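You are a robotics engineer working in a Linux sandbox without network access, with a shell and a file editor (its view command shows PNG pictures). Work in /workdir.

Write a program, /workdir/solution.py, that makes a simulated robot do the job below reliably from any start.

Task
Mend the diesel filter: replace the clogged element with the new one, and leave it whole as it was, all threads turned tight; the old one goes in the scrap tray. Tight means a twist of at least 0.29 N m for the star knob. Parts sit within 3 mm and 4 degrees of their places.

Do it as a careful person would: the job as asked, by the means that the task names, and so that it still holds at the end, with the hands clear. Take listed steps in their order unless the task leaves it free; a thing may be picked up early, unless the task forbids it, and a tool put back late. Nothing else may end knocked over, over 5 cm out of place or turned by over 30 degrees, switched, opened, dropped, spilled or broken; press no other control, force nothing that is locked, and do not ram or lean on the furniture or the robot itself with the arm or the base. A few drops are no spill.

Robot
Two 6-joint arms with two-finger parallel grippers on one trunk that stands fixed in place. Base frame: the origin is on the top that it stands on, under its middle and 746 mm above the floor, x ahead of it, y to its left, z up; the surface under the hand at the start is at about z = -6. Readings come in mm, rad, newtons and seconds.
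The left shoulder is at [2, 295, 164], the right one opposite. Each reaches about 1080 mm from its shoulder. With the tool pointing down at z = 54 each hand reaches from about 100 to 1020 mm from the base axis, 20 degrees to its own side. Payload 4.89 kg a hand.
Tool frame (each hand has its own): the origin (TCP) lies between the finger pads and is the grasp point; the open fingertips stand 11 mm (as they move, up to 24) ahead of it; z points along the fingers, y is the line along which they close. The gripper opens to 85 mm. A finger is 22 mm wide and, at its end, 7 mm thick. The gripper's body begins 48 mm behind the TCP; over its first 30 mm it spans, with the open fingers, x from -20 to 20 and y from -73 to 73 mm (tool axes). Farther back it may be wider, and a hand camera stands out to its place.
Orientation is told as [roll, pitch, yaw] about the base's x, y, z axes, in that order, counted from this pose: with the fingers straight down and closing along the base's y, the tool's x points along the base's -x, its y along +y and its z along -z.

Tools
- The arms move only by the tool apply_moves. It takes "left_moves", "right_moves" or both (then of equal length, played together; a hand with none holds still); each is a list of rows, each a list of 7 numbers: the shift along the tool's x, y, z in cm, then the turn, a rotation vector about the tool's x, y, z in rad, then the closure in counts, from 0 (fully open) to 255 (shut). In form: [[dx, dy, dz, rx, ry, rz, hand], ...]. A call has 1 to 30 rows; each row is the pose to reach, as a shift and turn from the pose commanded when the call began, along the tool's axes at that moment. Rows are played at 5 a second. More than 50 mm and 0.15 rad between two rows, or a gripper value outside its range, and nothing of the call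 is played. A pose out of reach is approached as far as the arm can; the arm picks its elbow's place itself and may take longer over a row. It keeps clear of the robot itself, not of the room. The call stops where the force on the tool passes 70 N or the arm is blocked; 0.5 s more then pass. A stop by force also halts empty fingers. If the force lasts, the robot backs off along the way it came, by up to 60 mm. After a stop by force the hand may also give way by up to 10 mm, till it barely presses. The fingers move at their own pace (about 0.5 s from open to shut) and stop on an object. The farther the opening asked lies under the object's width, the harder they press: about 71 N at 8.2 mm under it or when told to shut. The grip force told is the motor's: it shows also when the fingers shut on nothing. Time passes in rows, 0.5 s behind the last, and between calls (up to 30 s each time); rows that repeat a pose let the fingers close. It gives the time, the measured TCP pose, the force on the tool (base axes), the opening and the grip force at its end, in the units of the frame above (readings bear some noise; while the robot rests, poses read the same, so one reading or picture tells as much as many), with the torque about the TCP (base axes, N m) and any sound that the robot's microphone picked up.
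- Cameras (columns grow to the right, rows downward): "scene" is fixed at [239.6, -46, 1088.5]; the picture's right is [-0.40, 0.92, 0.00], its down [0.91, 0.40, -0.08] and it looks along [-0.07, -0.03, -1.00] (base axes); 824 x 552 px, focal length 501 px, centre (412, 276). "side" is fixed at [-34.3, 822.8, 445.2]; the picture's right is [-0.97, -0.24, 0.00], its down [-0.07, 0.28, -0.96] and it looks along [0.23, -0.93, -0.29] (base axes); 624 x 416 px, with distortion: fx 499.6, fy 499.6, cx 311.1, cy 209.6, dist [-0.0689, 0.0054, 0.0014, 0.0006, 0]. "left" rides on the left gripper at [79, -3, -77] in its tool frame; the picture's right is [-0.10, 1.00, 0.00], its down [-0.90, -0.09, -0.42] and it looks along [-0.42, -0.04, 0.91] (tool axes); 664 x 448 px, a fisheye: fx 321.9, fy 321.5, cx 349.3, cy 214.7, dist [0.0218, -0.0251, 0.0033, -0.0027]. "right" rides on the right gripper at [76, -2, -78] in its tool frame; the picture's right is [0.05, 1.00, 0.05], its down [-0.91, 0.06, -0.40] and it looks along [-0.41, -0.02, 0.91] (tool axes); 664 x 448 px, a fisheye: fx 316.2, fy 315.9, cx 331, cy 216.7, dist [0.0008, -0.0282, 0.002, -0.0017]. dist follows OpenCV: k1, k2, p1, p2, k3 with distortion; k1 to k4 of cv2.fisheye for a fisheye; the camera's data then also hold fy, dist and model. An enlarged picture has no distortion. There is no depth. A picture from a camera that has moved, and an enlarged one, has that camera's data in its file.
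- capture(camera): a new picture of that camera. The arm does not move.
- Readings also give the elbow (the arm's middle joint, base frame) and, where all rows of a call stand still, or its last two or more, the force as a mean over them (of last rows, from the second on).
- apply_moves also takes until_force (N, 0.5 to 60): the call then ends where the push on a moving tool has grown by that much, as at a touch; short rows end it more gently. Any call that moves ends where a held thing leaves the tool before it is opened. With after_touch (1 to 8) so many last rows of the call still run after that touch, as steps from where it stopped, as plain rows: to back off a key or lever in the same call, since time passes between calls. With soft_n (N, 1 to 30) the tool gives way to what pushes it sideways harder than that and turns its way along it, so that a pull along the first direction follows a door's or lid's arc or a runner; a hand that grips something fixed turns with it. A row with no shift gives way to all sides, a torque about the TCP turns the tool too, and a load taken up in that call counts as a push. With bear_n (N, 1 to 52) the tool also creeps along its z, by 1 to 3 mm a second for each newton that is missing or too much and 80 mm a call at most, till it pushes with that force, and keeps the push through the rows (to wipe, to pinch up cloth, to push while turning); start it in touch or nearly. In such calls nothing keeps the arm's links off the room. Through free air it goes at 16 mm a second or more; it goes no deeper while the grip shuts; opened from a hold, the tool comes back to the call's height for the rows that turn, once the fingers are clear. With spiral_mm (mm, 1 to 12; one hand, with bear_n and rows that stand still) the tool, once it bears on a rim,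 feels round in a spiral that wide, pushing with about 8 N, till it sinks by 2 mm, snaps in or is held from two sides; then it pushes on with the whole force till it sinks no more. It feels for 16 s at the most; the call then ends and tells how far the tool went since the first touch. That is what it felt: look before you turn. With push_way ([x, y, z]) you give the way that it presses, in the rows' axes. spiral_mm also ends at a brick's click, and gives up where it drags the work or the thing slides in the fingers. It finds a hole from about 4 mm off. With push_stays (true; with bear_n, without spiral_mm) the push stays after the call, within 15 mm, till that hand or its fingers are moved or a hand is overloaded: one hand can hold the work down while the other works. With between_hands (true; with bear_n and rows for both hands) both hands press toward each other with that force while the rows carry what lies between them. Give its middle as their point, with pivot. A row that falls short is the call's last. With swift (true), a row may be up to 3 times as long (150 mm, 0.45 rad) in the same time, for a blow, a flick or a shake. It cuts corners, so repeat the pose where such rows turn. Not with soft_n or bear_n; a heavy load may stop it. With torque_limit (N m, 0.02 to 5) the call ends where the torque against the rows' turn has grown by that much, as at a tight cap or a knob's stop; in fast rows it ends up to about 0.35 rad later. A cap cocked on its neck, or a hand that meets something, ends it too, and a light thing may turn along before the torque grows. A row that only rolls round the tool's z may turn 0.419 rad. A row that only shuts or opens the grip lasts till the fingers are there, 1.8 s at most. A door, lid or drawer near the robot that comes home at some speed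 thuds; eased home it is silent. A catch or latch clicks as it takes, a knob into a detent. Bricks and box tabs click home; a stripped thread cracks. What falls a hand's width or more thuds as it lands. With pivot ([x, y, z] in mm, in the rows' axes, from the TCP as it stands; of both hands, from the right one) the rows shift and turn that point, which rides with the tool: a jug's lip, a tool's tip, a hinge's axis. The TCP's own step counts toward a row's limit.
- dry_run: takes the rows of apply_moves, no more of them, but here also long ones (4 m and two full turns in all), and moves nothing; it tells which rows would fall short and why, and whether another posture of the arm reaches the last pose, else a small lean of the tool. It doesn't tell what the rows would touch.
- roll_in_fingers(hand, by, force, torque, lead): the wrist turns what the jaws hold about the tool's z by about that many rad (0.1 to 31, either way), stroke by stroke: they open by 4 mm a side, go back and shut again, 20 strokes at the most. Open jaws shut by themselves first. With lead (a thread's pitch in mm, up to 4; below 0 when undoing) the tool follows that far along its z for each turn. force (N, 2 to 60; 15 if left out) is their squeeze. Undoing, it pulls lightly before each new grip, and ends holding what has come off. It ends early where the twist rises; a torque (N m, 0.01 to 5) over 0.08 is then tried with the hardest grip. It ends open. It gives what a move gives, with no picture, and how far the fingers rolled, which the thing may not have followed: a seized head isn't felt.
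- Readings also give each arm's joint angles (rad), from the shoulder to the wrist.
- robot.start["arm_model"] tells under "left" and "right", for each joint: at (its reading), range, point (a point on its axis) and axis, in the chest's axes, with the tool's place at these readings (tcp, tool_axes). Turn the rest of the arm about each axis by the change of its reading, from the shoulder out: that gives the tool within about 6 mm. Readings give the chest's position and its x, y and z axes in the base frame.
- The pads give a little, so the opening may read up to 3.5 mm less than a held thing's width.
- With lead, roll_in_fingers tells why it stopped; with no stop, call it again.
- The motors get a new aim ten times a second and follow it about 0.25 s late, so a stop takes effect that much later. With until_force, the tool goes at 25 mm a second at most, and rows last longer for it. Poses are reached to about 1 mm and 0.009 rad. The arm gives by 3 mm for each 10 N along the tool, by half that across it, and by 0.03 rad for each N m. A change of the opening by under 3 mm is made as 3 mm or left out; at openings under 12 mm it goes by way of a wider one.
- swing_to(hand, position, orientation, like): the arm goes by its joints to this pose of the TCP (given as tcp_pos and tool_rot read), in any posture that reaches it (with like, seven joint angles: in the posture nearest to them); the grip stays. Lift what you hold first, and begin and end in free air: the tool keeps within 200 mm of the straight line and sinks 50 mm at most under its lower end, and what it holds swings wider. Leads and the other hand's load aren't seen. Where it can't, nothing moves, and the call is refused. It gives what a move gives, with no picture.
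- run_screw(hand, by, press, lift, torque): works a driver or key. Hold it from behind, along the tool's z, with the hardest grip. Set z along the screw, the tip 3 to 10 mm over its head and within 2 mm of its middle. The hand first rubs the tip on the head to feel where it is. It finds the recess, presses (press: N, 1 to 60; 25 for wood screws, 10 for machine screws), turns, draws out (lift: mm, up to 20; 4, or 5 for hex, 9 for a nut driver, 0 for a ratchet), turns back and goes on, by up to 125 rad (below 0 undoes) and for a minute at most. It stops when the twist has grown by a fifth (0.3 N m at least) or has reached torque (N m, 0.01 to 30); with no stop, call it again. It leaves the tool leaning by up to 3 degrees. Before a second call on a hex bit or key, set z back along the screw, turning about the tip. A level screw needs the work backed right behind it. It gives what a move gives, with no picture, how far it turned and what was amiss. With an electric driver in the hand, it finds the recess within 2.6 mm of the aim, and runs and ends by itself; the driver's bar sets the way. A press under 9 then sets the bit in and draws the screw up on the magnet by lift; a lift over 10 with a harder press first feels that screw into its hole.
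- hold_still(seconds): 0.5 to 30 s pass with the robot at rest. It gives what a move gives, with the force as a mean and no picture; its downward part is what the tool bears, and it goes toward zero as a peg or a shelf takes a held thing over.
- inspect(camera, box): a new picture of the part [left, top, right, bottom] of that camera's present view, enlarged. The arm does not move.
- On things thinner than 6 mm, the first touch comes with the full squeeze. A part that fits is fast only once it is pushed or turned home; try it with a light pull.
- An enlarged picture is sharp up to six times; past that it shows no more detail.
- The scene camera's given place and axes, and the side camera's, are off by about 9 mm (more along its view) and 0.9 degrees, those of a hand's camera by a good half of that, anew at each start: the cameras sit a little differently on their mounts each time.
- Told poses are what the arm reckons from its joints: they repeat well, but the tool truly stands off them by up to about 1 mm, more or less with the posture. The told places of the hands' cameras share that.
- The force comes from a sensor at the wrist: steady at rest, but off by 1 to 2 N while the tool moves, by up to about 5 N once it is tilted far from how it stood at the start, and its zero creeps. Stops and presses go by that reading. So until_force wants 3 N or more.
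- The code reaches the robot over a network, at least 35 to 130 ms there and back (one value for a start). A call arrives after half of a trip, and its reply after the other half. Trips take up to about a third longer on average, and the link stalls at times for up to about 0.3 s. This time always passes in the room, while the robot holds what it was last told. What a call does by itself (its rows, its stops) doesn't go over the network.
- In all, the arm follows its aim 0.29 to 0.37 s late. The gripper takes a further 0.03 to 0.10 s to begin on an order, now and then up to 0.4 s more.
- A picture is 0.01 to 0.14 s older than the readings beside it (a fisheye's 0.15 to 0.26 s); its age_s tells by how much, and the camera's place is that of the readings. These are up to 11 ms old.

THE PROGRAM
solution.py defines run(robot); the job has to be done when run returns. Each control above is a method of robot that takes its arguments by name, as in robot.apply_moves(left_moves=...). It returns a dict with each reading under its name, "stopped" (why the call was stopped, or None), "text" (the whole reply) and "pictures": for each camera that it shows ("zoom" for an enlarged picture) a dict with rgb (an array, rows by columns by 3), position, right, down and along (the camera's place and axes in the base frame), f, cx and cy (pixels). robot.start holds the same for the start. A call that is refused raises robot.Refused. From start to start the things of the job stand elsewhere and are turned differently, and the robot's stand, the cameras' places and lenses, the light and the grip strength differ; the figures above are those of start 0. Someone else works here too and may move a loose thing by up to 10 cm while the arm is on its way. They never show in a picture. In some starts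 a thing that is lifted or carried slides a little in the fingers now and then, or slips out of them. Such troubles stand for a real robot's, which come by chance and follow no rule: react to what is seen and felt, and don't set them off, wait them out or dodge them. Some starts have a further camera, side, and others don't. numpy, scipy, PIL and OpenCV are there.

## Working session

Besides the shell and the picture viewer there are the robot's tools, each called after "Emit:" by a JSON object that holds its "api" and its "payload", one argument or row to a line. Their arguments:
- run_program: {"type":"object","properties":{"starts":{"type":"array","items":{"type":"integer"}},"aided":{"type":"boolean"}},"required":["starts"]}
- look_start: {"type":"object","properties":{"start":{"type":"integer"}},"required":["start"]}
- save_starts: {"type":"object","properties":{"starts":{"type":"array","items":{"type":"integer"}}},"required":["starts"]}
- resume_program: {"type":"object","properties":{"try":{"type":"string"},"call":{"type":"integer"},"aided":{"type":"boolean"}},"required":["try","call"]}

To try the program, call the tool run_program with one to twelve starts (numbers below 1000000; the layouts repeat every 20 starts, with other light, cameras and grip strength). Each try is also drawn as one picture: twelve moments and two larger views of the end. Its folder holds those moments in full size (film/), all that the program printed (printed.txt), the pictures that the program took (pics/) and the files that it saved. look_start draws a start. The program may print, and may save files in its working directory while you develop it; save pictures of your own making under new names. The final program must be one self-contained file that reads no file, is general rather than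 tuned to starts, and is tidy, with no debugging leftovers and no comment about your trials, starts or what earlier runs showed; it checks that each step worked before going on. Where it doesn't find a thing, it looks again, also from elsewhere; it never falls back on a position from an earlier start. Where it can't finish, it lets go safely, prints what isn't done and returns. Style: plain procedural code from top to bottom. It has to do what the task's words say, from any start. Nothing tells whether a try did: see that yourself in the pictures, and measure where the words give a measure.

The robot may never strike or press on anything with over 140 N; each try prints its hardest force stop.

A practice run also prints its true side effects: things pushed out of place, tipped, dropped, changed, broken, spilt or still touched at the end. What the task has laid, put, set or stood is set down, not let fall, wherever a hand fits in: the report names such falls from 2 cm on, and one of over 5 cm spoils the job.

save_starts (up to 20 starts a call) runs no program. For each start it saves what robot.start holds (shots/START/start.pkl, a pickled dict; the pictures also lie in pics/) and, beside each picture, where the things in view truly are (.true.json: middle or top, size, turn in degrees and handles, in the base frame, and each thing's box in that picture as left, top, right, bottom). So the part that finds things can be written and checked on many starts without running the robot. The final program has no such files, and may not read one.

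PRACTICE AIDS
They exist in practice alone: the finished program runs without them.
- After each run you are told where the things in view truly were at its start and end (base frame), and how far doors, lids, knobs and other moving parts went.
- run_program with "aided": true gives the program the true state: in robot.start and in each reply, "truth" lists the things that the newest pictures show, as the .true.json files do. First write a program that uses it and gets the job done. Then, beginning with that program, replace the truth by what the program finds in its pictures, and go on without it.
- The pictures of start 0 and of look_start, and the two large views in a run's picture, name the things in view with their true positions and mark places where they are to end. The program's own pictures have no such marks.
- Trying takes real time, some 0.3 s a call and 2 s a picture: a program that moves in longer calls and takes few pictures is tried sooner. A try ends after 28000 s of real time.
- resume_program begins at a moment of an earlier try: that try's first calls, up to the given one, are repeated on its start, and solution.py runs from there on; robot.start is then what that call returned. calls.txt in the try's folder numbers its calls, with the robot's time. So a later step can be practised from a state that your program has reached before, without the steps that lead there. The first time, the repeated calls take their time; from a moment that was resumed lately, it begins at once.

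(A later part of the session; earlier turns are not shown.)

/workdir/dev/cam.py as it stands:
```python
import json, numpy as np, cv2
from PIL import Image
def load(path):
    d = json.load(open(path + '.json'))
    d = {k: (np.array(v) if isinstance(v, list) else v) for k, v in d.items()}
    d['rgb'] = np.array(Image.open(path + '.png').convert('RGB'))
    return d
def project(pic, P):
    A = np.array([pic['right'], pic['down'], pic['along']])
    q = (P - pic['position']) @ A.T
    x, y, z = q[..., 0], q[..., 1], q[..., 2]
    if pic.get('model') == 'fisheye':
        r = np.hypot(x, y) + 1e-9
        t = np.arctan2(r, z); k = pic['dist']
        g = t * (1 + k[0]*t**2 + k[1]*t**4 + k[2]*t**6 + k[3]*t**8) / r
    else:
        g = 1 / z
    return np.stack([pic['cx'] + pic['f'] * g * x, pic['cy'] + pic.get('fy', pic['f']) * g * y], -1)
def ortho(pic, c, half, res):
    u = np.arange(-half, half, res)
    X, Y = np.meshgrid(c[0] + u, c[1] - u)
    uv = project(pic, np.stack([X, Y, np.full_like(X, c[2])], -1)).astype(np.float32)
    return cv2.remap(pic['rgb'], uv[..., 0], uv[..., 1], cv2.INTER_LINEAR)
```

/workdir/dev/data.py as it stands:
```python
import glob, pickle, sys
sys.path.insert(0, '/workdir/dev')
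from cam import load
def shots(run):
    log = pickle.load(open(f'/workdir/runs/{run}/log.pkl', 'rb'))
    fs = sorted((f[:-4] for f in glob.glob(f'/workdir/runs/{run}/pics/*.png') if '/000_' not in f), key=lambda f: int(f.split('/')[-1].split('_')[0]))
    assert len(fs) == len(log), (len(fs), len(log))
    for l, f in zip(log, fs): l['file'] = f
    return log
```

```bash
cd /workdir && sed -n 1,420p src/50_handling.py
```

```text
# ---------------------------------------------------------------- handling parts

# For each part: its width where it is gripped, the opening to come down with, how far under
# its width to shut, and its holds when it stands, lies on its side or lies on its top.
# A hold is the height on the part of the place gripped, and how far that is ahead of the TCP.
GRIPS = {'knob': (39.4, 64, 40, [(16.4, 13.4), (16.4, 11), (16.4, 16.5)]),
         'cover': (35, 64, 40, [(48, 17.8)]),
         'old element': (55.5, 85, 8, [(73, 12.3), (30, 8)]),
         'new element': (55.5, 85, 8, [(73, 12.3), (30, 8)])}


def tilt_of(R):
    return np.arctan2(length(R[:2, 2]), R[2, 2])


def rest_of(R):
    """0 for a part that stands or leans, 1 for one on its side, 2 for one on its top."""
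    return int(tilt_of(R) > 0.95) + int(tilt_of(R) > 2.3)


def grasp_pose(name, p, R, yaw):
    """The hand's pose to grip a part from above, at about this yaw if the part's tilt allows."""
    rest, holds = rest_of(R), GRIPS[name][3]
    if rest >= len(holds):
        raise Failed(f'the {name} lies so that it cannot be gripped')
    height, ahead = holds[rest]
    point = p + height * S['scale'] * R[:, 2]
    if np.sin(tilt_of(R)) > np.sin(MOST_LEAN):
        yaw += wrapped(bearing(R[:, 2]) - yaw, 2 * np.pi if rest == 1 else np.pi)
    elif name == 'knob':
        # One lobe bears on one pad and two on the other.
        lobe = bearing(R[:, 0])
        yaw += wrapped(lobe - np.pi / 2 - yaw, LOBE / 2)
        point = point + 0.6 * np.cos(7 * (yaw + np.pi / 2 - lobe)) * toward(yaw + np.pi / 2)
    lean = np.clip(tilt_of(R) - rest * np.pi / 2, -MOST_LEAN, MOST_LEAN)
    tool = turned(lean * unit(np.cross(Z, R[:, 2]))) @ reaching(p, yaw)
    return point - ahead * tool[:, 2], tool


def shut_on(name, p, R):
    """Shut the fingers on a part at this pose and check that they have it."""
    width, opening, squeeze, _ = GRIPS[name]
    set_opening(width * S['scale'] - squeeze)
    if abs(reading('width') - width * S['scale']) > 4:
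        play([STILL] * 3)
    if abs(reading('width') - width * S['scale']) > 4:
        set_opening(opening)
        raise Failed(f'the fingers did not close on the {name}')
    tcp, tool = hand_pose()
    S['held'], S['held width'] = name, reading('width')
    S['in hand'] = (p - tcp) @ tool * [1, 0, 1], tool.T @ R


def let_go():
    name, S['held'] = S['held'], None
    set_opening(GRIPS[name][1])
    if reading('width') < S['opening'] - 5:
        play([STILL] * 3)


def stays_put(name, within):
    """Look at a loose part again; tell whether it is still where it was."""
    before = middle_of(name)
    return see_loose(look(), name, before, 140) and length(middle_of(name) - before) < within


def come_down_on(name, yaw):
    """Bring the open fingers round a loose part."""
    tcp, tool = grasp_pose(name, *S['places'][name], yaw)
    near = length(hand_pose()[0] - tcp) < 80 and abs(wrapped(yaw_of(hand_pose()[1]) - yaw_of(tool))) < 0.5
    S['opening'] = GRIPS[name][1]
    (go if near else travel)(tcp - 30 * tool[:, 2], tool)
    reach(tcp, tool, until_force=6)
    if length(hand_pose()[0] - tcp) > 6:
        raise Failed(f'the fingers do not get round the {name}')


def pick_up(name):
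    """Get a loose part into the left hand, gripping it once it is seen between the fingers."""
    shape = SHAPES[name]
    for _ in range(8):
        S['opening'] = GRIPS[name][1]
        find_loose(name)
        over = middle_of(name) + (np.hypot(shape['radius'], shape['height'] / 2) + 32) * Z
        if reaches('right', over) and not reaches('left', over):
            with_right_hand(bring_near, name)
            continue
        yaw = roomy_yaw(over, name)
        travel(over, reaching(over, yaw))
        if not stays_put(name, 10):
            continue
        if not rest_of(S['places'][name][1]):
            come_down_on(name, yaw)
            if stays_put(name, 4):
                shut_on(name, *S['places'][name])
        elif reaches('right', over):
            with_right_hand(pass_upright, name)
        else:
            bring_near(name)
        if S['held']:
            return
    raise Failed(f'the {name} does not stay in place')


def grip_seated(name):
    """Grip the uppermost part of the filter."""
    S['opening'] = GRIPS[name][1]
    find_filter()
    tcp, tool = grasp_pose(name, seat_of(name), UPRIGHT, heading(S['housing']))
    go(at_height(tcp, clear_height()), tool)
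    go(tcp, tool, until_force=6)
    shut_on(name, seat_of(name), UPRIGHT)


def lift_off():
    """Draw the held part straight up off the stud."""
    tcp, tool = hand_pose()
    go(at_height(tcp, clear_height()), tool, until_force=10)
    S['stack'] = [name for name in S['stack'] if name != S['held']]


def holding_at(place, tool):
    """The hand's pose, near this attitude, that stands the held part upright on a place."""
    p, R = S['in hand']
    tool = turned(unit(np.cross(tool @ R[:, 2], Z)) * tilt_of(tool @ R)) @ tool
    return place - tool @ p, tool


def check_hold():
    if S['hand'] == 'left':
        see_held(look())


def lower_onto(place, tool, push):
    """Lower the held part till it bears; tell whether it does so at the place's height."""
    tcp, tool = holding_at(place, tool)
    touched = hand_pose()[0][2] > tcp[2] + 16 and reach(tcp + 15 * Z, tool, until_force=push)
    touched = touched or reach(tcp - 8 * Z, tool, step=2, until_force=push)
    if touched and abs(held_pose()[0][2] - place[2]) > 3:
        check_hold()
    return bool(touched) and -7 < held_pose()[0][2] - place[2] < 3.5


def set_down(place):
    """Stand the held part on a place and let it go; tell whether there was ground for it."""
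    name = S['held']
    tool = pointing_down(roomy_yaw(place, name))
    travel(*holding_at(place + 45 * Z, tool))
    check_hold()
    go(*holding_at(place + 40 * Z, tool))
    if not lower_onto(place, tool, 5):
        return False
    S['places'][name] = held_pose()
    let_go()
    rise()
    return True


def lay_aside():
    name, tried = S['held'], []
    for _ in range(6):
        spot = free_spot(name, tried)
        tried.append(spot)
        view = without_load(look_down_on(spot, heading(spot)))
        if is_bare(view, spot, SHAPES[name]['radius'] + 10) and set_down(spot):
            return
    raise Failed(f'there is no bare spot for the {name}')


def scrap():
    """Stand the held part in the scrap tray and see that the tray is round it."""
    name = S['held']
    find_tray()
    if not set_down(S['tray']):
        raise Failed(f'the {name} does not reach the floor of the tray')
    find_tray()
    if length(S['tray'] - S['places'][name][0]) > 50:
        raise Failed(f'the {name} is not in the tray')


def mount():
    """Put the held part over the stud into its seat; the knob goes to the start of its thread."""
    name = S['held']
    push = 12 if name == 'new element' else 6
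    for _ in range(3):
        see_held(find_filter())
        tool, place = pointing_down(heading(S['housing'])), seat_of(name) + 7 * Z * (name == 'knob')
        entry = at_height(place, S['table'] + 161 * S['scale'] + 6)
        go(*holding_at(entry + 12 * Z, tool))
        check_hold()
        go(*holding_at(entry, tool))
        if lower_onto(place, tool, push):
            break
        play([STILL] * 3, bear_n=10, spiral_mm=3)
        play([STILL] * 5, bear_n=1)
        if lower_onto(at_height(held_pose()[0], place[2]), tool, push):
            break
        lift_off()
    else:
        raise Failed(f'the {name} does not go into its seat')
    S['stack'] = S['stack'] + [name]
    if name == 'knob':
        twist(2.0, 3, torque_limit=0.2)
    let_go()
    find_filter()


# ---------------------------------------------------------------- help from the right hand

# Where the right hand turns a part up from its side or its top, and by how much it pitches.
MEETINGS = {1: (np.array([290.0, 30.0, 500.0]), -np.pi / 2), 2: (np.array([230.0, -60.0, 520.0]), np.pi)}
WAITING = np.array([340.0, 600.0, 600.0])


def make_way():
    """Take the left hand up and aside, and go on with the right."""
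    use('left')
    tcp, tool = hand_pose()
    if length(tcp - WAITING) > 10:
        go(at_height(within_reach(tcp), max(tcp[2] + 50, 380)), tool)
        go(WAITING, pointing_down(heading(WAITING)))
    use('right')


def take_over(name):
    """Grip with the left hand the part that the right holds upright, and open the right."""
    (p, R), across = held_pose(), bearing(hand_pose()[1][:, 1])
    use('left')
    yaw = heading(p) + wrapped(across - heading(p), np.pi)
    S['opening'] = GRIPS[name][0] * S['scale'] + 16
    for height in (40, 0):
        tcp, tool = grasp_pose(name, p, R, yaw)
        go(tcp + height * Z, tool, **({} if height else {'until_force': 6}))
        score, *seen = settle(look(), SHAPES[name], p, R, 8, 1)
        if score > 0.5:
            p, R = seen
        tcp, tool = grasp_pose(name, p, R, yaw_of(tool))
        go(tcp + height * Z, tool)
    shut_on(name, p, R)
    use('right')
    let_go()


def grip_as_it_lies(name):
    p, R = S['places'][name]
    ends = middle_of(name) + np.outer([-100, 100], R[:, 2])
    if 'element' in name and rest_of(R) and room_at(ends, name).argmax():
        # The hand's camera comes down beyond the foot.
        turn_end_for_end(name)
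    come_down_on(name, roomy_yaw(p, name))
    shut_on(name, *S['places'][name])


def leave_as_it_lay(name, tcp, tool):
    """Put the held part on a bare spot, lying as it did when the hand had this pose."""
    spot, (p, R) = free_spot(name, []), S['in hand']
    height = tcp[2] - over_table(SHAPES[name], tcp + tool @ p, tool @ R)
    tool = turned((roomy_yaw(spot, name) - yaw_of(tool)) * Z) @ tool
    travel(at_height(spot, height + 15), tool)
    reach(at_height(spot, height - 5), tool, step=2, until_force=5)
    S['places'][name] = held_pose()
    let_go()
    rise()


def bring_near(name):
    """Move a part, as it lies, to where both hands reach it."""
    grip_as_it_lies(name)
    leave_as_it_lay(name, *hand_pose())


def pass_upright(name):
    """Pick up a fallen part with the right hand, turn it upright and pass it to the left hand."""
    grip_as_it_lies(name)
    gripped = hand_pose()
    meeting, pitch = MEETINGS[rest_of(held_pose()[1])]
    down = pointing_down(heading(meeting))
    halfway = down @ turned(pitch / 2 * Y)
    travel(meeting, down)
    try:
        for tool in (halfway, holding_at(meeting, down @ turned(pitch * Y))[1]):
            swivel(turn_of(S['aim'][1].T @ tool), 0.12)
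        if tilt_of(held_pose()[1]) > 0.2:
            raise Failed(f'the right hand does not turn the {name} upright')
        take_over(name)
    finally:
        make_way()
        for tool in (halfway, down):
            swivel(turn_of(S['aim'][1].T @ tool), 0.12)
        if S['held']:
            leave_as_it_lay(name, *gripped)


def with_right_hand(step, name):
    """Do a step with the right hand while the left waits aside."""
    make_way()
    try:
        step(name)
    finally:
        park()
        use('left')


# ---------------------------------------------------------------- the knob's thread

STROKE = 4.4
TIGHT = 0.29


def grip_knob(wrist):
    """Grip the knob on its stud with the wrist at about this angle."""
    S['opening'] = GRIPS['knob'][1]
    tcp, tool = hand_pose()
    pose = None
    if length(tcp - seat_of('knob')) < 45:
        swivel((wrapped(yaw_of(tool) - heading(tcp)) - wrist) * Z, 0.4)
        view = look()
        pose = see_filter(view, S['stack']) and see_knob_on_stud(view, S['housing'])
    if not pose or length((pose[0] - tcp)[:2]) > 6:
        pose = see_knob_on_stud(find_filter(), S['housing'])
        travel(*grasp_pose('knob', *pose, heading(pose[0]) + wrist))
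    go(*grasp_pose('knob', *pose, heading(pose[0]) + wrist))
    shut_on('knob', *pose)
    if reading('grip_force') > 52:
        # A squeeze of about 45 N lets the wrist feel the twist.
        set_opening(reading('width') - 420 / reading('grip_force'))


def turn_knob(angle, step, **options):
    """Turn the held knob about the stud by a step a row, till stopped; above 0 tightens."""
    count = int(np.ceil(abs(angle) / step))
    for done in range(0, count, 30):
        tcp, tool = hand_pose()
        row = np.append([0, 0, 0], -angle / count * Z @ tool)
        pivot = (at_height(S['housing'], tcp[2]) - tcp) @ tool
        if play([row * (k + 1) for k in range(min(count - done, 30))], pivot=pivot.tolist(), **options):
            return True
    return False


def twist(angle, press, step=0.149, **options):
    """Turn the knob while pressing on it, which keeps the housing from turning along."""
    play([STILL] * 4, bear_n=press)
    stopped = turn_knob(angle, step, bear_n=press, **options)
    play([STILL] * 5, bear_n=1)
    return stopped


def firm_press():
    """As hard a press as the present grip bears without sliding."""
    return float(np.clip(0.58 * reading('grip_force'), 20, 28))


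def unscrew():
    """Undo the knob stroke by stroke, till a light pull lifts it."""
    for stroke in range(14):
        grip_knob(-STROKE / 2)
        twist(-STROKE, firm_press() if stroke == 0 else 8)
        tcp, tool = hand_pose()
        if not reach(tcp + 6 * Z, tool, step=1.5, until_force=4):
            return
        let_go()
    raise Failed('the knob does not come off its thread')


def screw_down():
    """Run the knob down its thread till it meets the cover, slowly for the last turns."""
    for _ in range(14):
        grip_knob(STROKE / 2)
        near = held_pose()[0][2] - seat_of('knob')[2] < 2.5
        stopped = twist(STROKE, *((firm_press(), 0.075) if near else (8,)), torque_limit=0.12)
        let_go()
        if stopped and near:
            return
    raise Failed('the knob does not run down to the cover')


def tighten():
    """Turn the seated knob in small steps till the wrist has twice felt well over the twist asked."""
    screw_down()
    zero = reading('wrist_torque')[2]
    grip_knob(0.0)
    height, press, twists = hand_pose()[0][2], firm_press(), [0.0, 0.0]
    play([STILL] * 4, bear_n=press)
    while sorted(twists)[-2] < 1.45 * TIGHT and len(twists) < 16:
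        if len(twists) > 7 and hand_pose()[0][2] > height - 4:
            press += 2.5
        turn_knob(0.04, 0.04, bear_n=press)
        twists.append(reading('wrist_torque')[2] - zero)
    play([STILL] * 5, bear_n=1)
    let_go()
    knob, _ = see_knob_on_stud(find_filter(), S['housing'])
    if sorted(twists)[-2] < 1.15 * TIGHT or knob[2] - seat_of('knob')[2] > 3:
        raise Failed('the knob does not come tight on the cover')
    print(f'The knob is turned to {sorted(twists)[-2]:.2f} N m.')


# ---------------------------------------------------------------- the job

def take(name):
    """Get a part upright into the left hand and lift it, from the filter or from the table."""
    if name == 'knob' and name in S['stack']:
        unscrew()
    elif name in S['stack']:
        grip_seated(name)
    elif not S['held']:
        pick_up(name)
    S['places'].pop(name, None)
    if length((hand_pose()[0] - S['housing'])[:2]) < 60:
        lift_off()
    rise()
    if tilt_of(DOWN @ S['in hand'][1]) > 0.15:
        lay_aside()
        take(name)


def take_off(name):
    """Take a part off the filter and leave it on the table."""
    if name not in S['stack'] and not S['held']:
        find_loose(name)
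```

```bash
cd /workdir && sed -n 421,900p src/50_handling.py
```

```text
        if middle_of(name)[2] < S['table'] + 60:
            return
    take(name)
    lay_aside()


def discard(name):
    take(name)
    scrap()


def fit(name):
    take(name)
    mount()


def persist(step, name):
    """Do a step with a part; after a slip or a miss see how things stand and try again."""
    for tries_left in range(5, -1, -1):
        try:
            return step(name)
        except (Failed, S['robot'].Refused) as trouble:
            if not tries_left:
                raise
            print(f'Trying again: {trouble}.')
        if S['held'] in S['stack']:
            let_go()
        if not S['held']:
            set_opening(GRIPS[name][1])
            check_seat(name)


def get_ready():
    use('right')
    park()
    use('left')
    try:
        survey()
    except Failed:
        survey()


def stand_clear():
    """Set down what is held, and lift the hand away."""
    try:
        if S['held'] in S['stack']:
            let_go()
        elif S['held']:
            lay_aside()
        rise()
    except (Failed, S['robot'].Refused) as trouble:
        print(f'The hand could not get clear: {trouble}.')


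def run(robot):
    start = robot.start
    S.update(robot=robot, reply=start, hand='left', hands={}, opening=85, held=None, fix=np.zeros(7),
             scale=1.0, table=-6.0, places={}, stack=['old element', 'cover', 'knob'],
             bases={hand: np.add(start['chest position'], start['arm_model'][hand]['point'][0])
                    for hand in ('left', 'right')})
    S['knob hue'] = 0.5
    steps = [('finding the parts', get_ready),
             ('taking off the knob', persist, take_off, 'knob'),
             ('taking off the cover', persist, take_off, 'cover'),
             ('scrapping the clogged element', persist, discard, 'old element'),
             ('fitting the new element', persist, fit, 'new element'),
             ('fitting the cover', persist, fit, 'cover'),
             ('fitting the knob', persist, fit, 'knob'),
             ('tightening the knob', tighten)]
    for k, (_, step, *arguments) in enumerate(steps):
        try:
            step(*arguments)
        except (Failed, robot.Refused) as trouble:
            print(f'Stopped: {trouble}. Not done:', ', '.join(rest[0] for rest in steps[k:]))
            break
    else:
        print('The element is replaced and the filter is whole again.')
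    stand_clear()
```

```bash
cd /workdir && cat dev/show.sh dev/tail.py dev/resume.py; ls; ls runs 2>/dev/null | tail -20; dev/show.sh 034_start76 72 112 260
```

```text
#!/bin/bash
# show.sh run from to [width]
awk -v a=$2 -v b=$3 '$1>=a && $1<=b' /workdir/runs/$1/out.txt | sed -e 's/the force on the tool changed by as much as was asked.*/TOUCH/' -e 's/the torque grew by the amount asked.*/TORQUE/' -e 's/ [a-z]* joints allow[^]]*]//' -e 's/stopped in row/row/; s/ (left hand)//; s/until_force/uf/; s/  */ /g; s/, /,/g' | cut -c1-${4:-190}


# ======== development wrapper
import sys, pickle, traceback, time, copy, glob, os
np.set_printoptions(precision=2, suppress=True, linewidth=250)
_N = {'housing': 'diesel filter housing', 'old element': 'clogged element', 'new element': 'element', 'cover': 'filter cover', 'knob': 'star knob', 'tray': 'scrap tray'}
_D = {'depth': 0, 'log': [], 'truth': {}, 'n': 0, 'now': {}}
def _say(*a):
    print('%3d %5.0f' % (_D['n'], S['reply']['time_s'] if 'reply' in S else 0), ' ' * _D['depth'], *a, file=_D['out'])
def _true(name):
    t = _D['now'].get(_N[name])
    return np.array([*t['centre'][:2], t['foot_top_z'][0]]) if t else np.full(3, np.nan)
class _Robot:
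    def __init__(self, robot, replay):
        self.robot, self.Refused, self.replay = robot, robot.Refused, replay
        self.start = self.note('start', {}, replay[0]['reply'] if replay else robot.start)
    def note(self, kind, kw, r):
        r = dict(r); light = dict(r)
        light['pictures'] = {k: {a: b for a, b in v.items() if a != 'rgb'} for k, v in r.get('pictures', {}).items()}
        e = {'kind': kind, 'reply': light, 'n': _D['n'], 'label': [f.name for f in traceback.extract_stack() if f.name in _TRACED]}
        if kind == 'capture':
            _D['now'] = {t['name']: t for t in r.get('truth') or []}
            e.update(S=copy.deepcopy({k: v for k, v in S.items() if k not in ('robot', 'room')}), truth=_D['now'], camera=kw['camera'])
        elif kind != 'start':
            h = S['hand']; o = {k: v for k, v in kw.items() if 'moves' not in k and k != 'pivot'} if kind != 'swing_to' else r[h + '_joint angles']
            more = ' | '.join(l for l in r['text'].split('\n') if not l.startswith(('left_', 'right_', 'chest', 'time_s', 'truth')) and 'joints allow' not in l)
            _say('.', len(kw.get(h + '_moves', [])), o or '', r[h + '_tcp_pos'], r[h + '_tool_rot'], 'F', r[h + '_force'], 'Tz', r[h + '_wrist_torque'][2], 'w', r[h + '_width'], r[h + '_grip_force'], more[:260])
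        _D['log'].append(e); r.pop('truth', None)
        return r
    def __getattr__(self, kind):
        def f(**kw):
            _D['n'] += 1
            if _D['n'] < len(self.replay):
                e = self.replay[_D['n']]; assert e['kind'] == kind, ('replay differs', _D['n']); r = e['reply']
                if kind == 'capture':
                    r['pictures'][kw['camera']]['rgb'] = cv2.imread(e['file'])[..., ::-1].copy()
            else:
                r = getattr(self.robot, kind)(**kw)
            return self.note(kind, kw, r)
        return f
def _detail(name, a, r):
    if name == 'see_filter': return S['stack'], r, S['housing'], 'err', S['housing'] - _true('housing')
    if name == 'see_loose': return a[1], r, *((S['places'][a[1]][0], S['places'][a[1]][1][:, 2], 'err', middle_of(a[1]) - _D['now'].get(_N[a[1]], {}).get('centre', np.nan), _D['now'].get(_N[a[1]], {}).get('tilt')) if r else [_D['now'].get(_N[a[1]], {}).get(k) for k in ('centre', 'tilt')])
    if name == 'see_held': return S['held'], r, S['in hand'][0], 'lean', np.degrees(S['in hand'][1][:2, 2]), 'err', (held_pose()[0] - _true(S['held'])) @ hand_pose()[1], _D['now'].get(_N[S['held']], {}).get('tilt')
    if name == 'see_tray': return r, r and S['tray'] - _true('tray')
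    if name == 'see_knob_on_stud': return (r and 'gap %.1f' % (r[0][2] - seat_of('knob')[2]), 'true', _true('knob')[2], 'plate', _D['now'].get(_N['housing'], {}).get('yaw'), 'knob', _D['now'].get(_N['knob'], {}).get('yaw'))
    if name in ('search', 'search_fallen'): return [round(float(f[0]), 2) for f in r],
    if name == 'fit_camera': return r[0][:3], np.degrees(r[0][3:6]), 'f %.4f' % r[0][6], r[1], 'err', r[1] - _true('housing'), 'scale %.4f' % r[3], 'rel %.4f' % (r[3] * 169 / _D['now'].get(_N['housing'], {'size': [np.nan]})['size'][0])
    if name == 'lower_onto': return r, 'gap %.1f' % (held_pose()[0][2] - a[0][2])
    if name in ('free_spot', 'see_plate_turn', 'is_bare'): return r,
_RESULT = 'see_filter see_loose see_held see_tray see_knob_on_stud search search_fallen fit_camera lower_onto free_spot see_plate_turn is_bare'.split()
_TRACED = _RESULT + 'survey calibrate persist take pick_up grip_seated lift_off set_down lay_aside scrap mount grip_knob unscrew screw_down tighten find_filter find_tray find_loose stand_clear with_right_hand bring_near leave_as_it_lay come_down_on take_over pass_upright check_seat park'.split()
def _wrap(name, f):
    def g(*a, **k):
        if name not in _RESULT: _say('>', name, *[x for x in a if isinstance(x, (str, float))])
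        _D['depth'] += 1
        try:
            r = f(*a, **k)
        except BaseException as e:
            if not getattr(e, 'told', 0): _say('!!', name, repr(e)); e.told = 1
            raise
        finally:
            _D['depth'] -= 1
        if name in _RESULT: _say('=', name, *_detail(name, a, r))
        return r
    return g
for _name in _TRACED:
    if _name in globals(): globals()[_name] = _wrap(_name, globals()[_name])
def _recorded(run):
    log = pickle.load(open(f'/workdir/runs/{run}/log.pkl', 'rb'))
    fs = sorted((f for f in glob.glob(f'/workdir/runs/{run}/pics/*.png') if '/000_' not in f), key=lambda f: int(f.split('/')[-1].split('_')[0]))
    caps = [e for e in log if e['kind'] == 'capture']
    for e, f in zip(caps[::-1], fs[::-1]): e['file'] = f
    return log
_run = run
def run(robot):
    _D['out'] = open('out.txt', 'w', buffering=1)
    t = time.process_time()
    try:
        _run(_Robot(robot, _recorded(_REPLAY[0])[:_REPLAY[1] + 1] if _REPLAY else []))
    except Exception as e:
        print('CRASH', repr(e), [(f.name, f.lineno) for f in traceback.extract_tb(e.__traceback__) if f.name != 'g'][-5:])
    finally:
        pickle.dump(_D['log'], open('log.pkl', 'wb'))
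        if 'room' in S: np.save('room.npy', S['room'])
        print('calls', _D['n'], 'cpu %.0f' % (time.process_time() - t))


def _resume(robot, run, n):
    """state as of the last capture up to call n, with the present readings"""
    log = pickle.load(open(f'/workdir/runs/{run}/log.pkl', 'rb'))
    e = [e for e in log if e['kind'] == 'capture' and e['n'] <= n][-1]
    S.update(e['S']); S.update(robot=robot, reply=robot.start, room=np.load(f'/workdir/runs/{run}/room.npy'))
    if 'fix' not in S: S['fix'] = S['fixes']['left']
    S.update(hands={'right': {'aim': None, 'held': None, 'opening': 85}}, aim=hand_pose())
def _yaws():
    look(); a, b = (_D['now'][_N[k]]['yaw'] for k in ('housing', 'knob'))
    return 'plate %d rel %d' % (a, wrapped(b - a, 360))
dev
pics
runs
shots
solution.py
src
start0
027_start0
028_start0
029_start0
030_start31
031_start64
031_start65
031_start66
031_start68
031_start69
031_start70
032_start70
033_start70
034_start68
034_start70
034_start71
034_start72
034_start73
034_start74
034_start75
034_start76
 72 135 . 1 [307.6,-144.0,183.9] [-0.002,0.0,-3.114] F [2.9,1.0,0.9] Tz -0.01 w 41.3 78.8 
 73 137 . 1 [307.6,-144.0,183.9] [0.0,0.0,-3.114] F [2.5,0.7,0.6] Tz -0.02 w 41.3 48.8 
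 74 138 . 4 {'bear_n': 8} [307.6,-144.0,183.8] [0.0,0.0,-3.114] F [2.0,2.5,7.6] Tz -0.01 w 41.3 49.1 
 75 140 . 30 {'bear_n': 8} [308.6,-144.6,184.6] [-0.002,0.0,1.286] F [1.4,2.3,6.7] Tz -0.03 w 41.3 48.8 
 76 146 . 5 {'bear_n': 1} [308.5,-144.6,184.7] [-0.007,0.0,1.29] F [2.2,1.3,2.8] Tz 0.02 w 41.3 48.8 
 77 148 . 6 {'uf': 4} [308.4,-144.6,184.7] [-0.011,0.002,1.29] F [0.6,-0.4,0.2] Tz 0.0 w 41.3 49.0 row 4: TOUCH
 78 149 . 1 [307.7,-145.0,184.9] [-0.002,0.007,1.29] F [-0.7,-0.4,0.8] Tz 0.0 w 64.1 0.0 
 78 150 > grip_knob -2.2
 79 150 . 12 [307.9,-145.0,184.7] [0.007,-0.001,-3.133] F [-0.6,-0.2,0.2] Tz -0.01 w 64.1 0.0 
 80 154 = search [0.75]
 80 154 = see_knob_on_stud gap 6.3 true 155.0 plate -116.0 knob -62.0
 80 154 = see_filter ['old element','cover','knob'] True [ 307.48 -144.49 -0.78] err [-0.52 0.51 0.22]
 80 154 = see_knob_on_stud gap 6.3 true 155.0 plate -116.0 knob -62.0
 81 154 . 2 [306.6,-145.4,184.5] [-0.003,-0.005,3.084] F [0.0,-0.4,0.3] Tz 0.0 w 64.1 0.1 
 82 155 . 1 [307.1,-144.5,184.9] [-0.003,-0.004,3.086] F [-1.8,2.7,1.9] Tz -0.01 w 41.3 78.9 
 83 157 . 1 [307.1,-144.6,184.8] [-0.005,-0.004,3.086] F [-1.5,2.5,1.6] Tz -0.01 w 41.3 48.8 
 84 158 . 4 {'bear_n': 8} [307.1,-144.5,184.8] [-0.005,-0.004,3.086] F [-1.6,0.8,7.7] Tz 0.0 w 41.3 48.7 
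 85 160 . 30 {'bear_n': 8} [308.1,-144.6,185.2] [-0.009,-0.005,1.198] F [0.7,1.4,7.5] Tz -0.03 w 41.3 48.6 
 86 167 . 5 {'bear_n': 1} [308.0,-144.6,185.2] [-0.01,-0.007,1.199] F [1.8,0.7,1.2] Tz -0.01 w 41.3 49.3 
 87 168 . 6 {'uf': 4} [307.8,-144.4,191.3] [-0.009,-0.005,1.199] F [0.3,-0.7,-0.3] Tz -0.01 w 41.3 48.5 
 87 170 > lift_off
 88 170 . 2 {'uf': 10} [307.9,-144.2,213.1] [-0.01,-0.004,1.199] F [-0.5,-0.3,0.9] Tz -0.01 w 36.0 0.0 row 1: the held thing left the tool; the commanded pose is now the measured one
 88 172 !! lift_off Failed('the knob slipped out of the fingers')
 89 172 . 1 [307.8,-144.2,212.9] [-0.01,-0.004,1.199] F [-0.8,-0.3,0.4] Tz 0.0 w 64.1 0.0 
 89 173 > check_seat knob
 90 173 . 2 [307.5,-144.3,221.1] [-0.009,-0.004,1.199] F [-0.4,-0.2,0.4] Tz -0.01 w 64.1 0.1 
 91 174 . 18 [337.0,-184.9,230.5] [0.002,0.0,-0.93] F [-0.4,0.0,0.3] Tz 0.0 w 64.1 0.0 
 92 178 = search [0.87]
 92 178 = see_knob_on_stud gap 7.3 true 155.0 plate -116.0 knob -176.0
 92 178 = see_filter ['old element','cover','knob'] True [ 307.82 -144.81 -0.78] err [-0.18 0.19 0.22]
 92 178 > take knob
 92 178 > unscrew
 92 178 > grip_knob -2.2
 92 178 > find_filter
 93 178 . 2 [336.9,-184.8,231.6] [0.002,0.0,-0.939] F [-0.6,-0.2,0.1] Tz 0.0 w 64.1 0.0 
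 94 180 = search [0.86]
 94 180 = see_knob_on_stud gap 7.5 true 155.0 plate -116.0 knob -176.0
 94 180 = see_filter ['old element','cover','knob'] True [ 307.9 -144.98 -0.78] err [-0.1 0.02 0.22]
 94 180 = see_knob_on_stud gap 7.5 true 155.0 plate -116.0 knob -176.0
 95 180 . 17 [307.7,-144.5,221.0] [0.003,-0.003,-2.936] F [-0.5,-0.3,1.1] Tz -0.01 w 64.1 0.1 
 96 184 . 2 {'uf': 8} [307.6,-144.6,186.0] [0.003,-0.003,-2.934] F [-0.5,-0.2,1.4] Tz 0.01 w 64.1 0.1 
 97 187 . 2 [307.6,-144.6,186.1] [0.003,-0.003,-2.934] F [-0.6,-0.1,1.7] Tz 0.0 w 64.1 0.0 
 98 188 . 1 [307.9,-145.4,187.0] [0.007,0.0,-2.934] F [0.5,-3.1,3.2] Tz 0.0 w 41.3 78.9 
 99 189 . 1 [307.9,-145.4,187.0] [0.007,0.0,-2.934] F [0.8,-2.8,2.5] Tz 0.03 w 41.3 48.7 
100 190 . 4 {'bear_n': 28.0} [307.8,-145.4,186.8] [0.007,0.003,-2.934] F [-2.7,2.1,27.0] Tz 0.04 w 41.3 49.0 
101 192 . 30 {'bear_n': 28.0} [308.2,-144.2,153.5] [0.005,0.0,1.417] F [-1.5,1.9,29.2] Tz -1.38 w 41.5 43.2 
102 199 . 5 {'bear_n': 1} [307.9,-143.8,153.6] [0.005,0.0,1.426] F [1.7,-3.3,1.0] Tz -1.07 w 41.5 42.4 
103 200 . 5 {'uf': 4} [307.8,-143.4,159.2] [0.007,-0.004,1.468] F [0.1,-0.1,0.7] Tz -0.02 w 41.3 41.4 
103 202 > lift_off
104 202 . 3 {'uf': 10} [307.7,-143.0,227.9] [0.007,-0.004,1.468] F [-0.2,0.0,-0.3] Tz -0.01 w 41.5 42.5 
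104 206 > lay_aside
104 206 = free_spot [385. 15. -0.78]
105 206 . 18 [425.0,-13.4,238.8] [0.005,0.005,-0.625] F [-0.5,-0.5,0.1] Tz -0.01 w 41.5 42.4 
106 210 = is_bare True
106 210 > set_down
107 210 . 3 [384.4,14.8,228.5] [0.005,0.005,-0.625] F [-0.2,-0.3,0.1] Tz 0.01 w 41.5 43.0 
108 212 . 5 {'uf': 8} [384.6,15.0,75.8] [0.005,0.005,-0.625] F [0.1,-0.3,0.5] Tz -0.01 w 41.5 42.5 
109 219 = see_held knob False [ 0.08 -0. 31.42] lean [0. 0.4] err [-0.77 -1.86 32.61] 1
110 219 . 2 [384.5,15.0,70.7] [0.005,0.005,-0.625] F [-0.3,0.3,0.8] Tz -0.01 w 41.5 42.2 
111 221 . 2 {'uf': 5} [384.8,14.8,45.6] [0.007,-0.007,-0.625] F [-0.1,-0.1,0.3] Tz 0.0 w 41.5 42.6 
112 223 . 13 {'uf': 5} [385.1,14.6,22.9] [0.007,-0.007,-0.625] F [-0.6,0.0,1.3] Tz -0.01 w 41.5 42.9 
112 226 = lower_onto False gap -7.7
112 226 = free_spot [335. 25. -0.78]
```

```bash
cd /workdir && cat dev/tight.py dev/lib.py; timeout 200 python3 dev/tight.py '034*'
```

```text
import pickle,sys,glob,numpy as np
w=lambda a:int((a+180)%360-180)
for run in sorted(glob.glob('runs/'+sys.argv[1])):
    log=[e for e in pickle.load(open(run+'/log.pkl','rb')) if 'tighten' in e['label']]
    c=[i for i,e in enumerate(log) if e['kind']=='capture']
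    if len(c)<3: continue
    y=[(log[i]['truth']['diesel filter housing']['yaw'],log[i]['truth']['star knob']['yaw']) for i in c[-3:]]
    st=[e['reply'] for e in log[c[-3]+1:c[-2]]]; ti=[e['reply'] for e in log[c[-2]+1:c[-1]]]
    print(run[5:].replace('start',''),'grip %.0f'%st[1]['left_grip_force'],'| stroke hand %d dz %.1f Tz %.2f plate %d knob %d'%(-np.degrees((st[2]['left_tool_rot'][2]-st[3]['left_tool_rot'][2])%(2*np.pi)),st[3]['left_tcp_pos'][2]-st[2]['left_tcp_pos'][2],st[3]['left_wrist_torque'][2],w(y[1][0]-y[0][0]),-((y[0][1]-y[1][1])%360)),
      '| steps hand %d dz %.1f plate %d knob %d'%(w(np.degrees(ti[-4]['left_tool_rot'][2]-ti[1]['left_tool_rot'][2])),ti[-4]['left_tcp_pos'][2]-ti[1]['left_tcp_pos'][2],w(y[2][0]-y[1][0]),w(y[2][1]-y[1][1])),' '.join('%.0f'%(100*r['left_wrist_torque'][2]) for r in ti[2:-4][:12]))
import glob, sys, pickle, time
sys.path.insert(0, '/workdir/dev')
from data import shots
from cam import load
from PIL import Image
for f in sorted(glob.glob('/workdir/src/*.py')): exec(compile(open(f).read(), f, 'exec'))
np.set_printoptions(precision=2, suppress=True, linewidth=200)
NAMES = {'housing': 'diesel filter housing', 'old element': 'clogged element', 'new element': 'element', 'cover': 'filter cover', 'knob': 'star knob'}
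def view_of(l, fix=np.zeros(7)):
    return make_view(load(l['file']), fix, *l['pose'], l['width'])
def true_p(l, name):
    t = l['truth'][NAMES[name]]; p = np.array([*t['centre'][:2], t['foot_top_z'][0]])
    if name == "knob": p -= 1.0 * toward(np.radians(t["yaw"]))
    return p
def draw(view, fits=(), mask=True):
    im = view['picture']['rgb'].copy()
    if mask: im[view['seen'] == 0] = im[view['seen'] == 0] // 2 + np.array([60, 0, 60], np.uint8)
    im = cv2.resize(im, None, fx=2, fy=2, interpolation=cv2.INTER_CUBIC)
    for shape, p, R in fits:
        for u in project(view, placed(outline(shape, p, R, view['eye']), p, R)[0]):
            cv2.circle(im, tuple(int(v) for v in np.rint(u * 2 + 0.5)), 1, (0, 255, 0), -1)
    return im
def sheet(ims, cols, w, out='/workdir/dev/a.png'):
    ims = [cv2.resize(i, (w, i.shape[0] * w // i.shape[1]), interpolation=cv2.INTER_AREA) for i in ims]
    while len(ims) % cols: ims.append(0 * ims[0])
    Image.fromarray(np.vstack([np.hstack(ims[k:k + cols]) for k in range(0, len(ims), cols)])).save(out)
def caps(run):
    """captures of a run made with dev/tail.py"""
    log = pickle.load(open(f'/workdir/runs/{run}/log.pkl', 'rb'))
    fs = sorted((f[:-4] for f in glob.glob(f'/workdir/runs/{run}/pics/*.png') if '/000_' not in f), key=lambda f: int(f.split('/')[-1].split('_')[0]))
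    out = []
    for e in log:
        if e['kind'] != 'capture': r = e['reply']; continue
        h = e['camera']
        e['pose'] = (np.array(r[h + '_tcp_pos'], float), Rotation.from_euler('xyz', r[h + '_tool_rot']).as_matrix() @ DOWN); e['width'] = r[h + '_width']; e['run'] = run
        out.append(e)
    for e, f in zip(out[::-1], fs[::-1]): e['file'] = f
    return [e for e in out if 'file' in e]
HUES = dict(zip('0 4 5 8 21 26 29 30 31 32 33 34 35 36 37 38 39 42 43 47 53 60 61'.split(), [-.06,-.01,.08,.2,-.11,.19,.06,-.05,.05,.13,.05,.06,.06,.11,-.01,.02,.07,.07,-.05,.15,.18,-.12,.02]))
def restore(e):
    import copy
    S.clear(); S.update(copy.deepcopy(e['S']))
    S.setdefault('knob hue', HUES.get(e['run'].split('start')[1], 0.5))
    return view_of(e, S['fix'] if 'fix' in S else S['fixes']['left'])
def true_scale(L):
    t = next(l['truth'][NAMES['housing']] for l in L if NAMES['housing'] in l['truth'])
    return sum(t['size']) / (169 + 149 + 161)
034_68 grip 85 | stroke hand 0 dz -0.1 Tz 0.00 plate 0 knob -79 | steps hand -18 dz -1.1 plate 0 knob -18 6 -1 17 -7 11 21 37 30 56 55
034_70 grip 84 | stroke hand 0 dz -0.1 Tz -0.04 plate 1 knob -209 | steps hand -18 dz -0.8 plate -4 knob -19 -7 13 7 16 14 13 39 18 33 53
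034_71 grip 56 | stroke hand 0 dz 0.0 Tz 0.01 plate 0 knob -217 | steps hand -22 dz -1.6 plate -1 knob -22 5 0 0 0 20 9 23 38 33 40 84 81
034_72 grip 83 | stroke hand 0 dz -0.1 Tz 0.02 plate 0 knob -46 | steps hand -20 dz -1.6 plate -1 knob -21 2 -15 5 27 27 17 39 43 47 41 69
034_73 grip 80 | stroke hand -359 dz -0.1 Tz 0.02 plate 0 knob -241 | steps hand -32 dz -13.4 plate 0 knob -12 -4 15 26 32 36 42 39 31 38 30 24 15
034_74 grip 46 | stroke hand -34 dz -0.2 Tz -0.11 plate 0 knob -34 | steps hand -17 dz -0.8 plate 0 knob -18 -3 22 26 32 33 37 42 39 50
034_75 grip 32 | stroke hand -128 dz -0.4 Tz 0.06 plate 0 knob -148 | steps hand -18 dz -1.2 plate -1 knob -17 3 17 -6 20 34 14 39 49 44
```

```bash
cd /workdir && grep -n "bear_n': 2" runs/034_start76/out.txt | cut -c1-170 | head; echo; grep -n "!!" runs/034_start73/out.txt | cut -c1-150; grep -n "bear_n': [23]" runs/034_start73/out.txt | sed 's/  */ /g' | cut -c1-170 | head -40
```

```text
57: 34    57     . 4 {'bear_n': 28.0} [308.1, -144.8, 182.3] [0.004, 0.005, -3.13] F [-3.4, 5.0, 27.4] Tz 0.03 w 41.3 49.2 
58: 35    59     . 30 {'bear_n': 28.0} [307.2, -144.1, 182.5] [0.009, 0.009, 1.262] F [-4.9, 6.7, 27.7] Tz -0.03 w 40.8 48.0 
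155:100   190     . 4 {'bear_n': 28.0} [307.8, -145.4, 186.8] [0.007, 0.003, -2.934] F [-2.7, 2.1, 27.0] Tz 0.04 w 41.3 49.0 
156:101   192     . 30 {'bear_n': 28.0} [308.2, -144.2, 153.5] [0.005, 0.0, 1.417] F [-1.5, 1.9, 29.2] Tz -1.38 w 41.5 43.2 

187:124   256     !! lift_off Failed('the cover slipped out of the fingers')
338:214   438    !! take Failed('the knob slipped out of the fingers')
371:230   467    !! take Failed('the knob slipped out of the fingers')
57: 34 59 . 4 {'bear_n': 20.009999999999998} [218.7, -33.8, 170.5] [-0.004, 0.003, 2.929] F [-2.1, 8.2, 17.9] Tz 0.02 w 40.5 35.1 
58: 35 60 . 30 {'bear_n': 20.009999999999998} [219.1, -35.3, 169.1] [-0.009, 0.007, 1.04] F [1.3, 3.4, 21.2] Tz -0.04 w 40.0 31.0 
416:254 512 . 4 {'bear_n': 3} [219.0, -34.3, 176.6] [0.005, 0.002, -0.944] F [-0.6, 0.1, 2.5] Tz 0.01 w 40.5 78.1 
417:255 513 . 14 {'bear_n': 3, 'torque_limit': 0.2} [217.6, -34.8, 176.5] [0.009, -0.003, -2.951] F [-3.7, 1.5, 3.0] Tz 0.03 w 40.5 78.3 
518:322 656 . 4 {'bear_n': 20.067999999999998} [217.9, -36.9, 169.8] [-0.004, 0.007, 1.079] F [-5.8, 4.6, 17.2] Tz 0.04 w 40.5 33.9 
519:323 658 . 30 {'bear_n': 20.067999999999998, 'torque_limit': 0.12} [219.7, -35.9, 167.3] [0.002, 0.009, -1.157] F [3.1, 5.0, 18.7] Tz 0.04 w 40.0 30.0 
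520:324 664 . 29 {'bear_n': 20.067999999999998, 'torque_limit': 0.12} [218.2, -37.5, 165.4] [0.002, 0.018, 2.964] F [6.3, 6.1, 17.6] Tz 0.01 w 40.0 29.3 
532:332 682 . 4 {'bear_n': 20.299999999999997} [217.1, -37.7, 170.5] [0.0, 0.002, 1.091] F [-2.3, 5.7, 19.6] Tz 0.02 w 40.8 34.8 
533:333 683 . 30 {'bear_n': 20.299999999999997, 'torque_limit': 0.12} [219.0, -37.0, 166.7] [0.002, 0.002, -1.141] F [0.8, 5.2, 19.7] Tz 0.02 w 40.0 30.1 
534:334 690 . 29 {'bear_n': 20.299999999999997, 'torque_limit': 0.12} [218.0, -38.3, 165.6] [0.0, 0.005, -3.046] F [0.3, -0.3, -0.1] Tz -0.14 w 40.0 28.9 stopped in row 2
546:342 706 . 4 {'bear_n': 20.009999999999998} [218.6, -37.4, 168.3] [0.002, -0.007, -0.853] F [-2.5, 4.7, 15.9] Tz 0.15 w 40.5 34.3 
547:343 708 . 1 {'bear_n': 20.009999999999998} [218.7, -37.5, 168.2] [0.002, -0.002, -0.892] F [-2.9, 6.0, 20.5] Tz 0.26 w 40.5 34.4 
548:344 709 . 1 {'bear_n': 20.009999999999998} [218.7, -37.2, 168.4] [0.0, -0.007, -0.93] F [-3.0, 6.1, 19.8] Tz 0.32 w 40.5 34.1 
549:345 710 . 1 {'bear_n': 20.009999999999998} [218.8, -37.3, 168.3] [0.0, -0.005, -0.968] F [-3.4, 6.2, 19.9] Tz 0.36 w 40.5 34.7 
550:346 711 . 1 {'bear_n': 20.009999999999998} [218.8, -37.3, 168.1] [0.002, -0.005, -1.005] F [-2.8, 5.7, 19.1] Tz 0.42 w 40.5 35.2 
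551:347 712 . 1 {'bear_n': 20.009999999999998} [218.8, -37.6, 167.5] [0.002, -0.005, -1.046] F [-2.8, 6.0, 18.8] Tz 0.39 w 40.5 34.3 
552:348 713 . 1 {'bear_n': 20.009999999999998} [219.0, -38.0, 166.7] [0.002, -0.002, -1.089] F [-2.4, 4.8, 17.6] Tz 0.31 w 40.8 33.8 
553:349 714 . 1 {'bear_n': 22.509999999999998} [219.4, -37.8, 165.7] [0.0, -0.009, -1.125] F [-1.8, 2.3, 17.4] Tz 0.38 w 40.8 35.3 
554:350 715 . 1 {'bear_n': 25.009999999999998} [219.4, -38.3, 164.7] [-0.002, -0.007, -1.173] F [-3.1, 3.7, 19.7] Tz 0.3 w 40.8 36.1 
555:351 716 . 1 {'bear_n': 25.009999999999998} [219.7, -38.5, 163.2] [0.0, -0.007, -1.21] F [-3.1, 2.9, 20.2] Tz 0.24 w 40.8 36.1 
556:352 717 . 1 {'bear_n': 25.009999999999998} [219.8, -38.8, 161.9] [0.0, -0.007, -1.253] F [0.3, 4.6, 21.1] Tz 0.15 w 40.8 35.3 
557:353 718 . 1 {'bear_n': 25.009999999999998} [220.0, -38.9, 160.6] [0.004, -0.007, -1.293] F [1.0, 4.1, 20.1] Tz 0.17 w 40.8 35.2 
558:354 719 . 1 {'bear_n': 25.009999999999998} [220.4, -39.1, 159.3] [0.0, -0.005, -1.338] F [0.6, 3.2, 18.7] Tz 0.09 w 40.5 32.7 
559:355 720 . 1 {'bear_n': 25.009999999999998} [220.2, -38.9, 157.6] [0.0, -0.007, -1.379] F [-0.1, 1.1, 18.9] Tz -0.04 w 40.5 32.1 
560:356 721 . 1 {'bear_n': 25.009999999999998} [220.3, -38.9, 155.7] [-0.001, -0.007, -1.417] F [0.7, 0.3, 19.1] Tz 0.03 w 40.0 29.1 
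```

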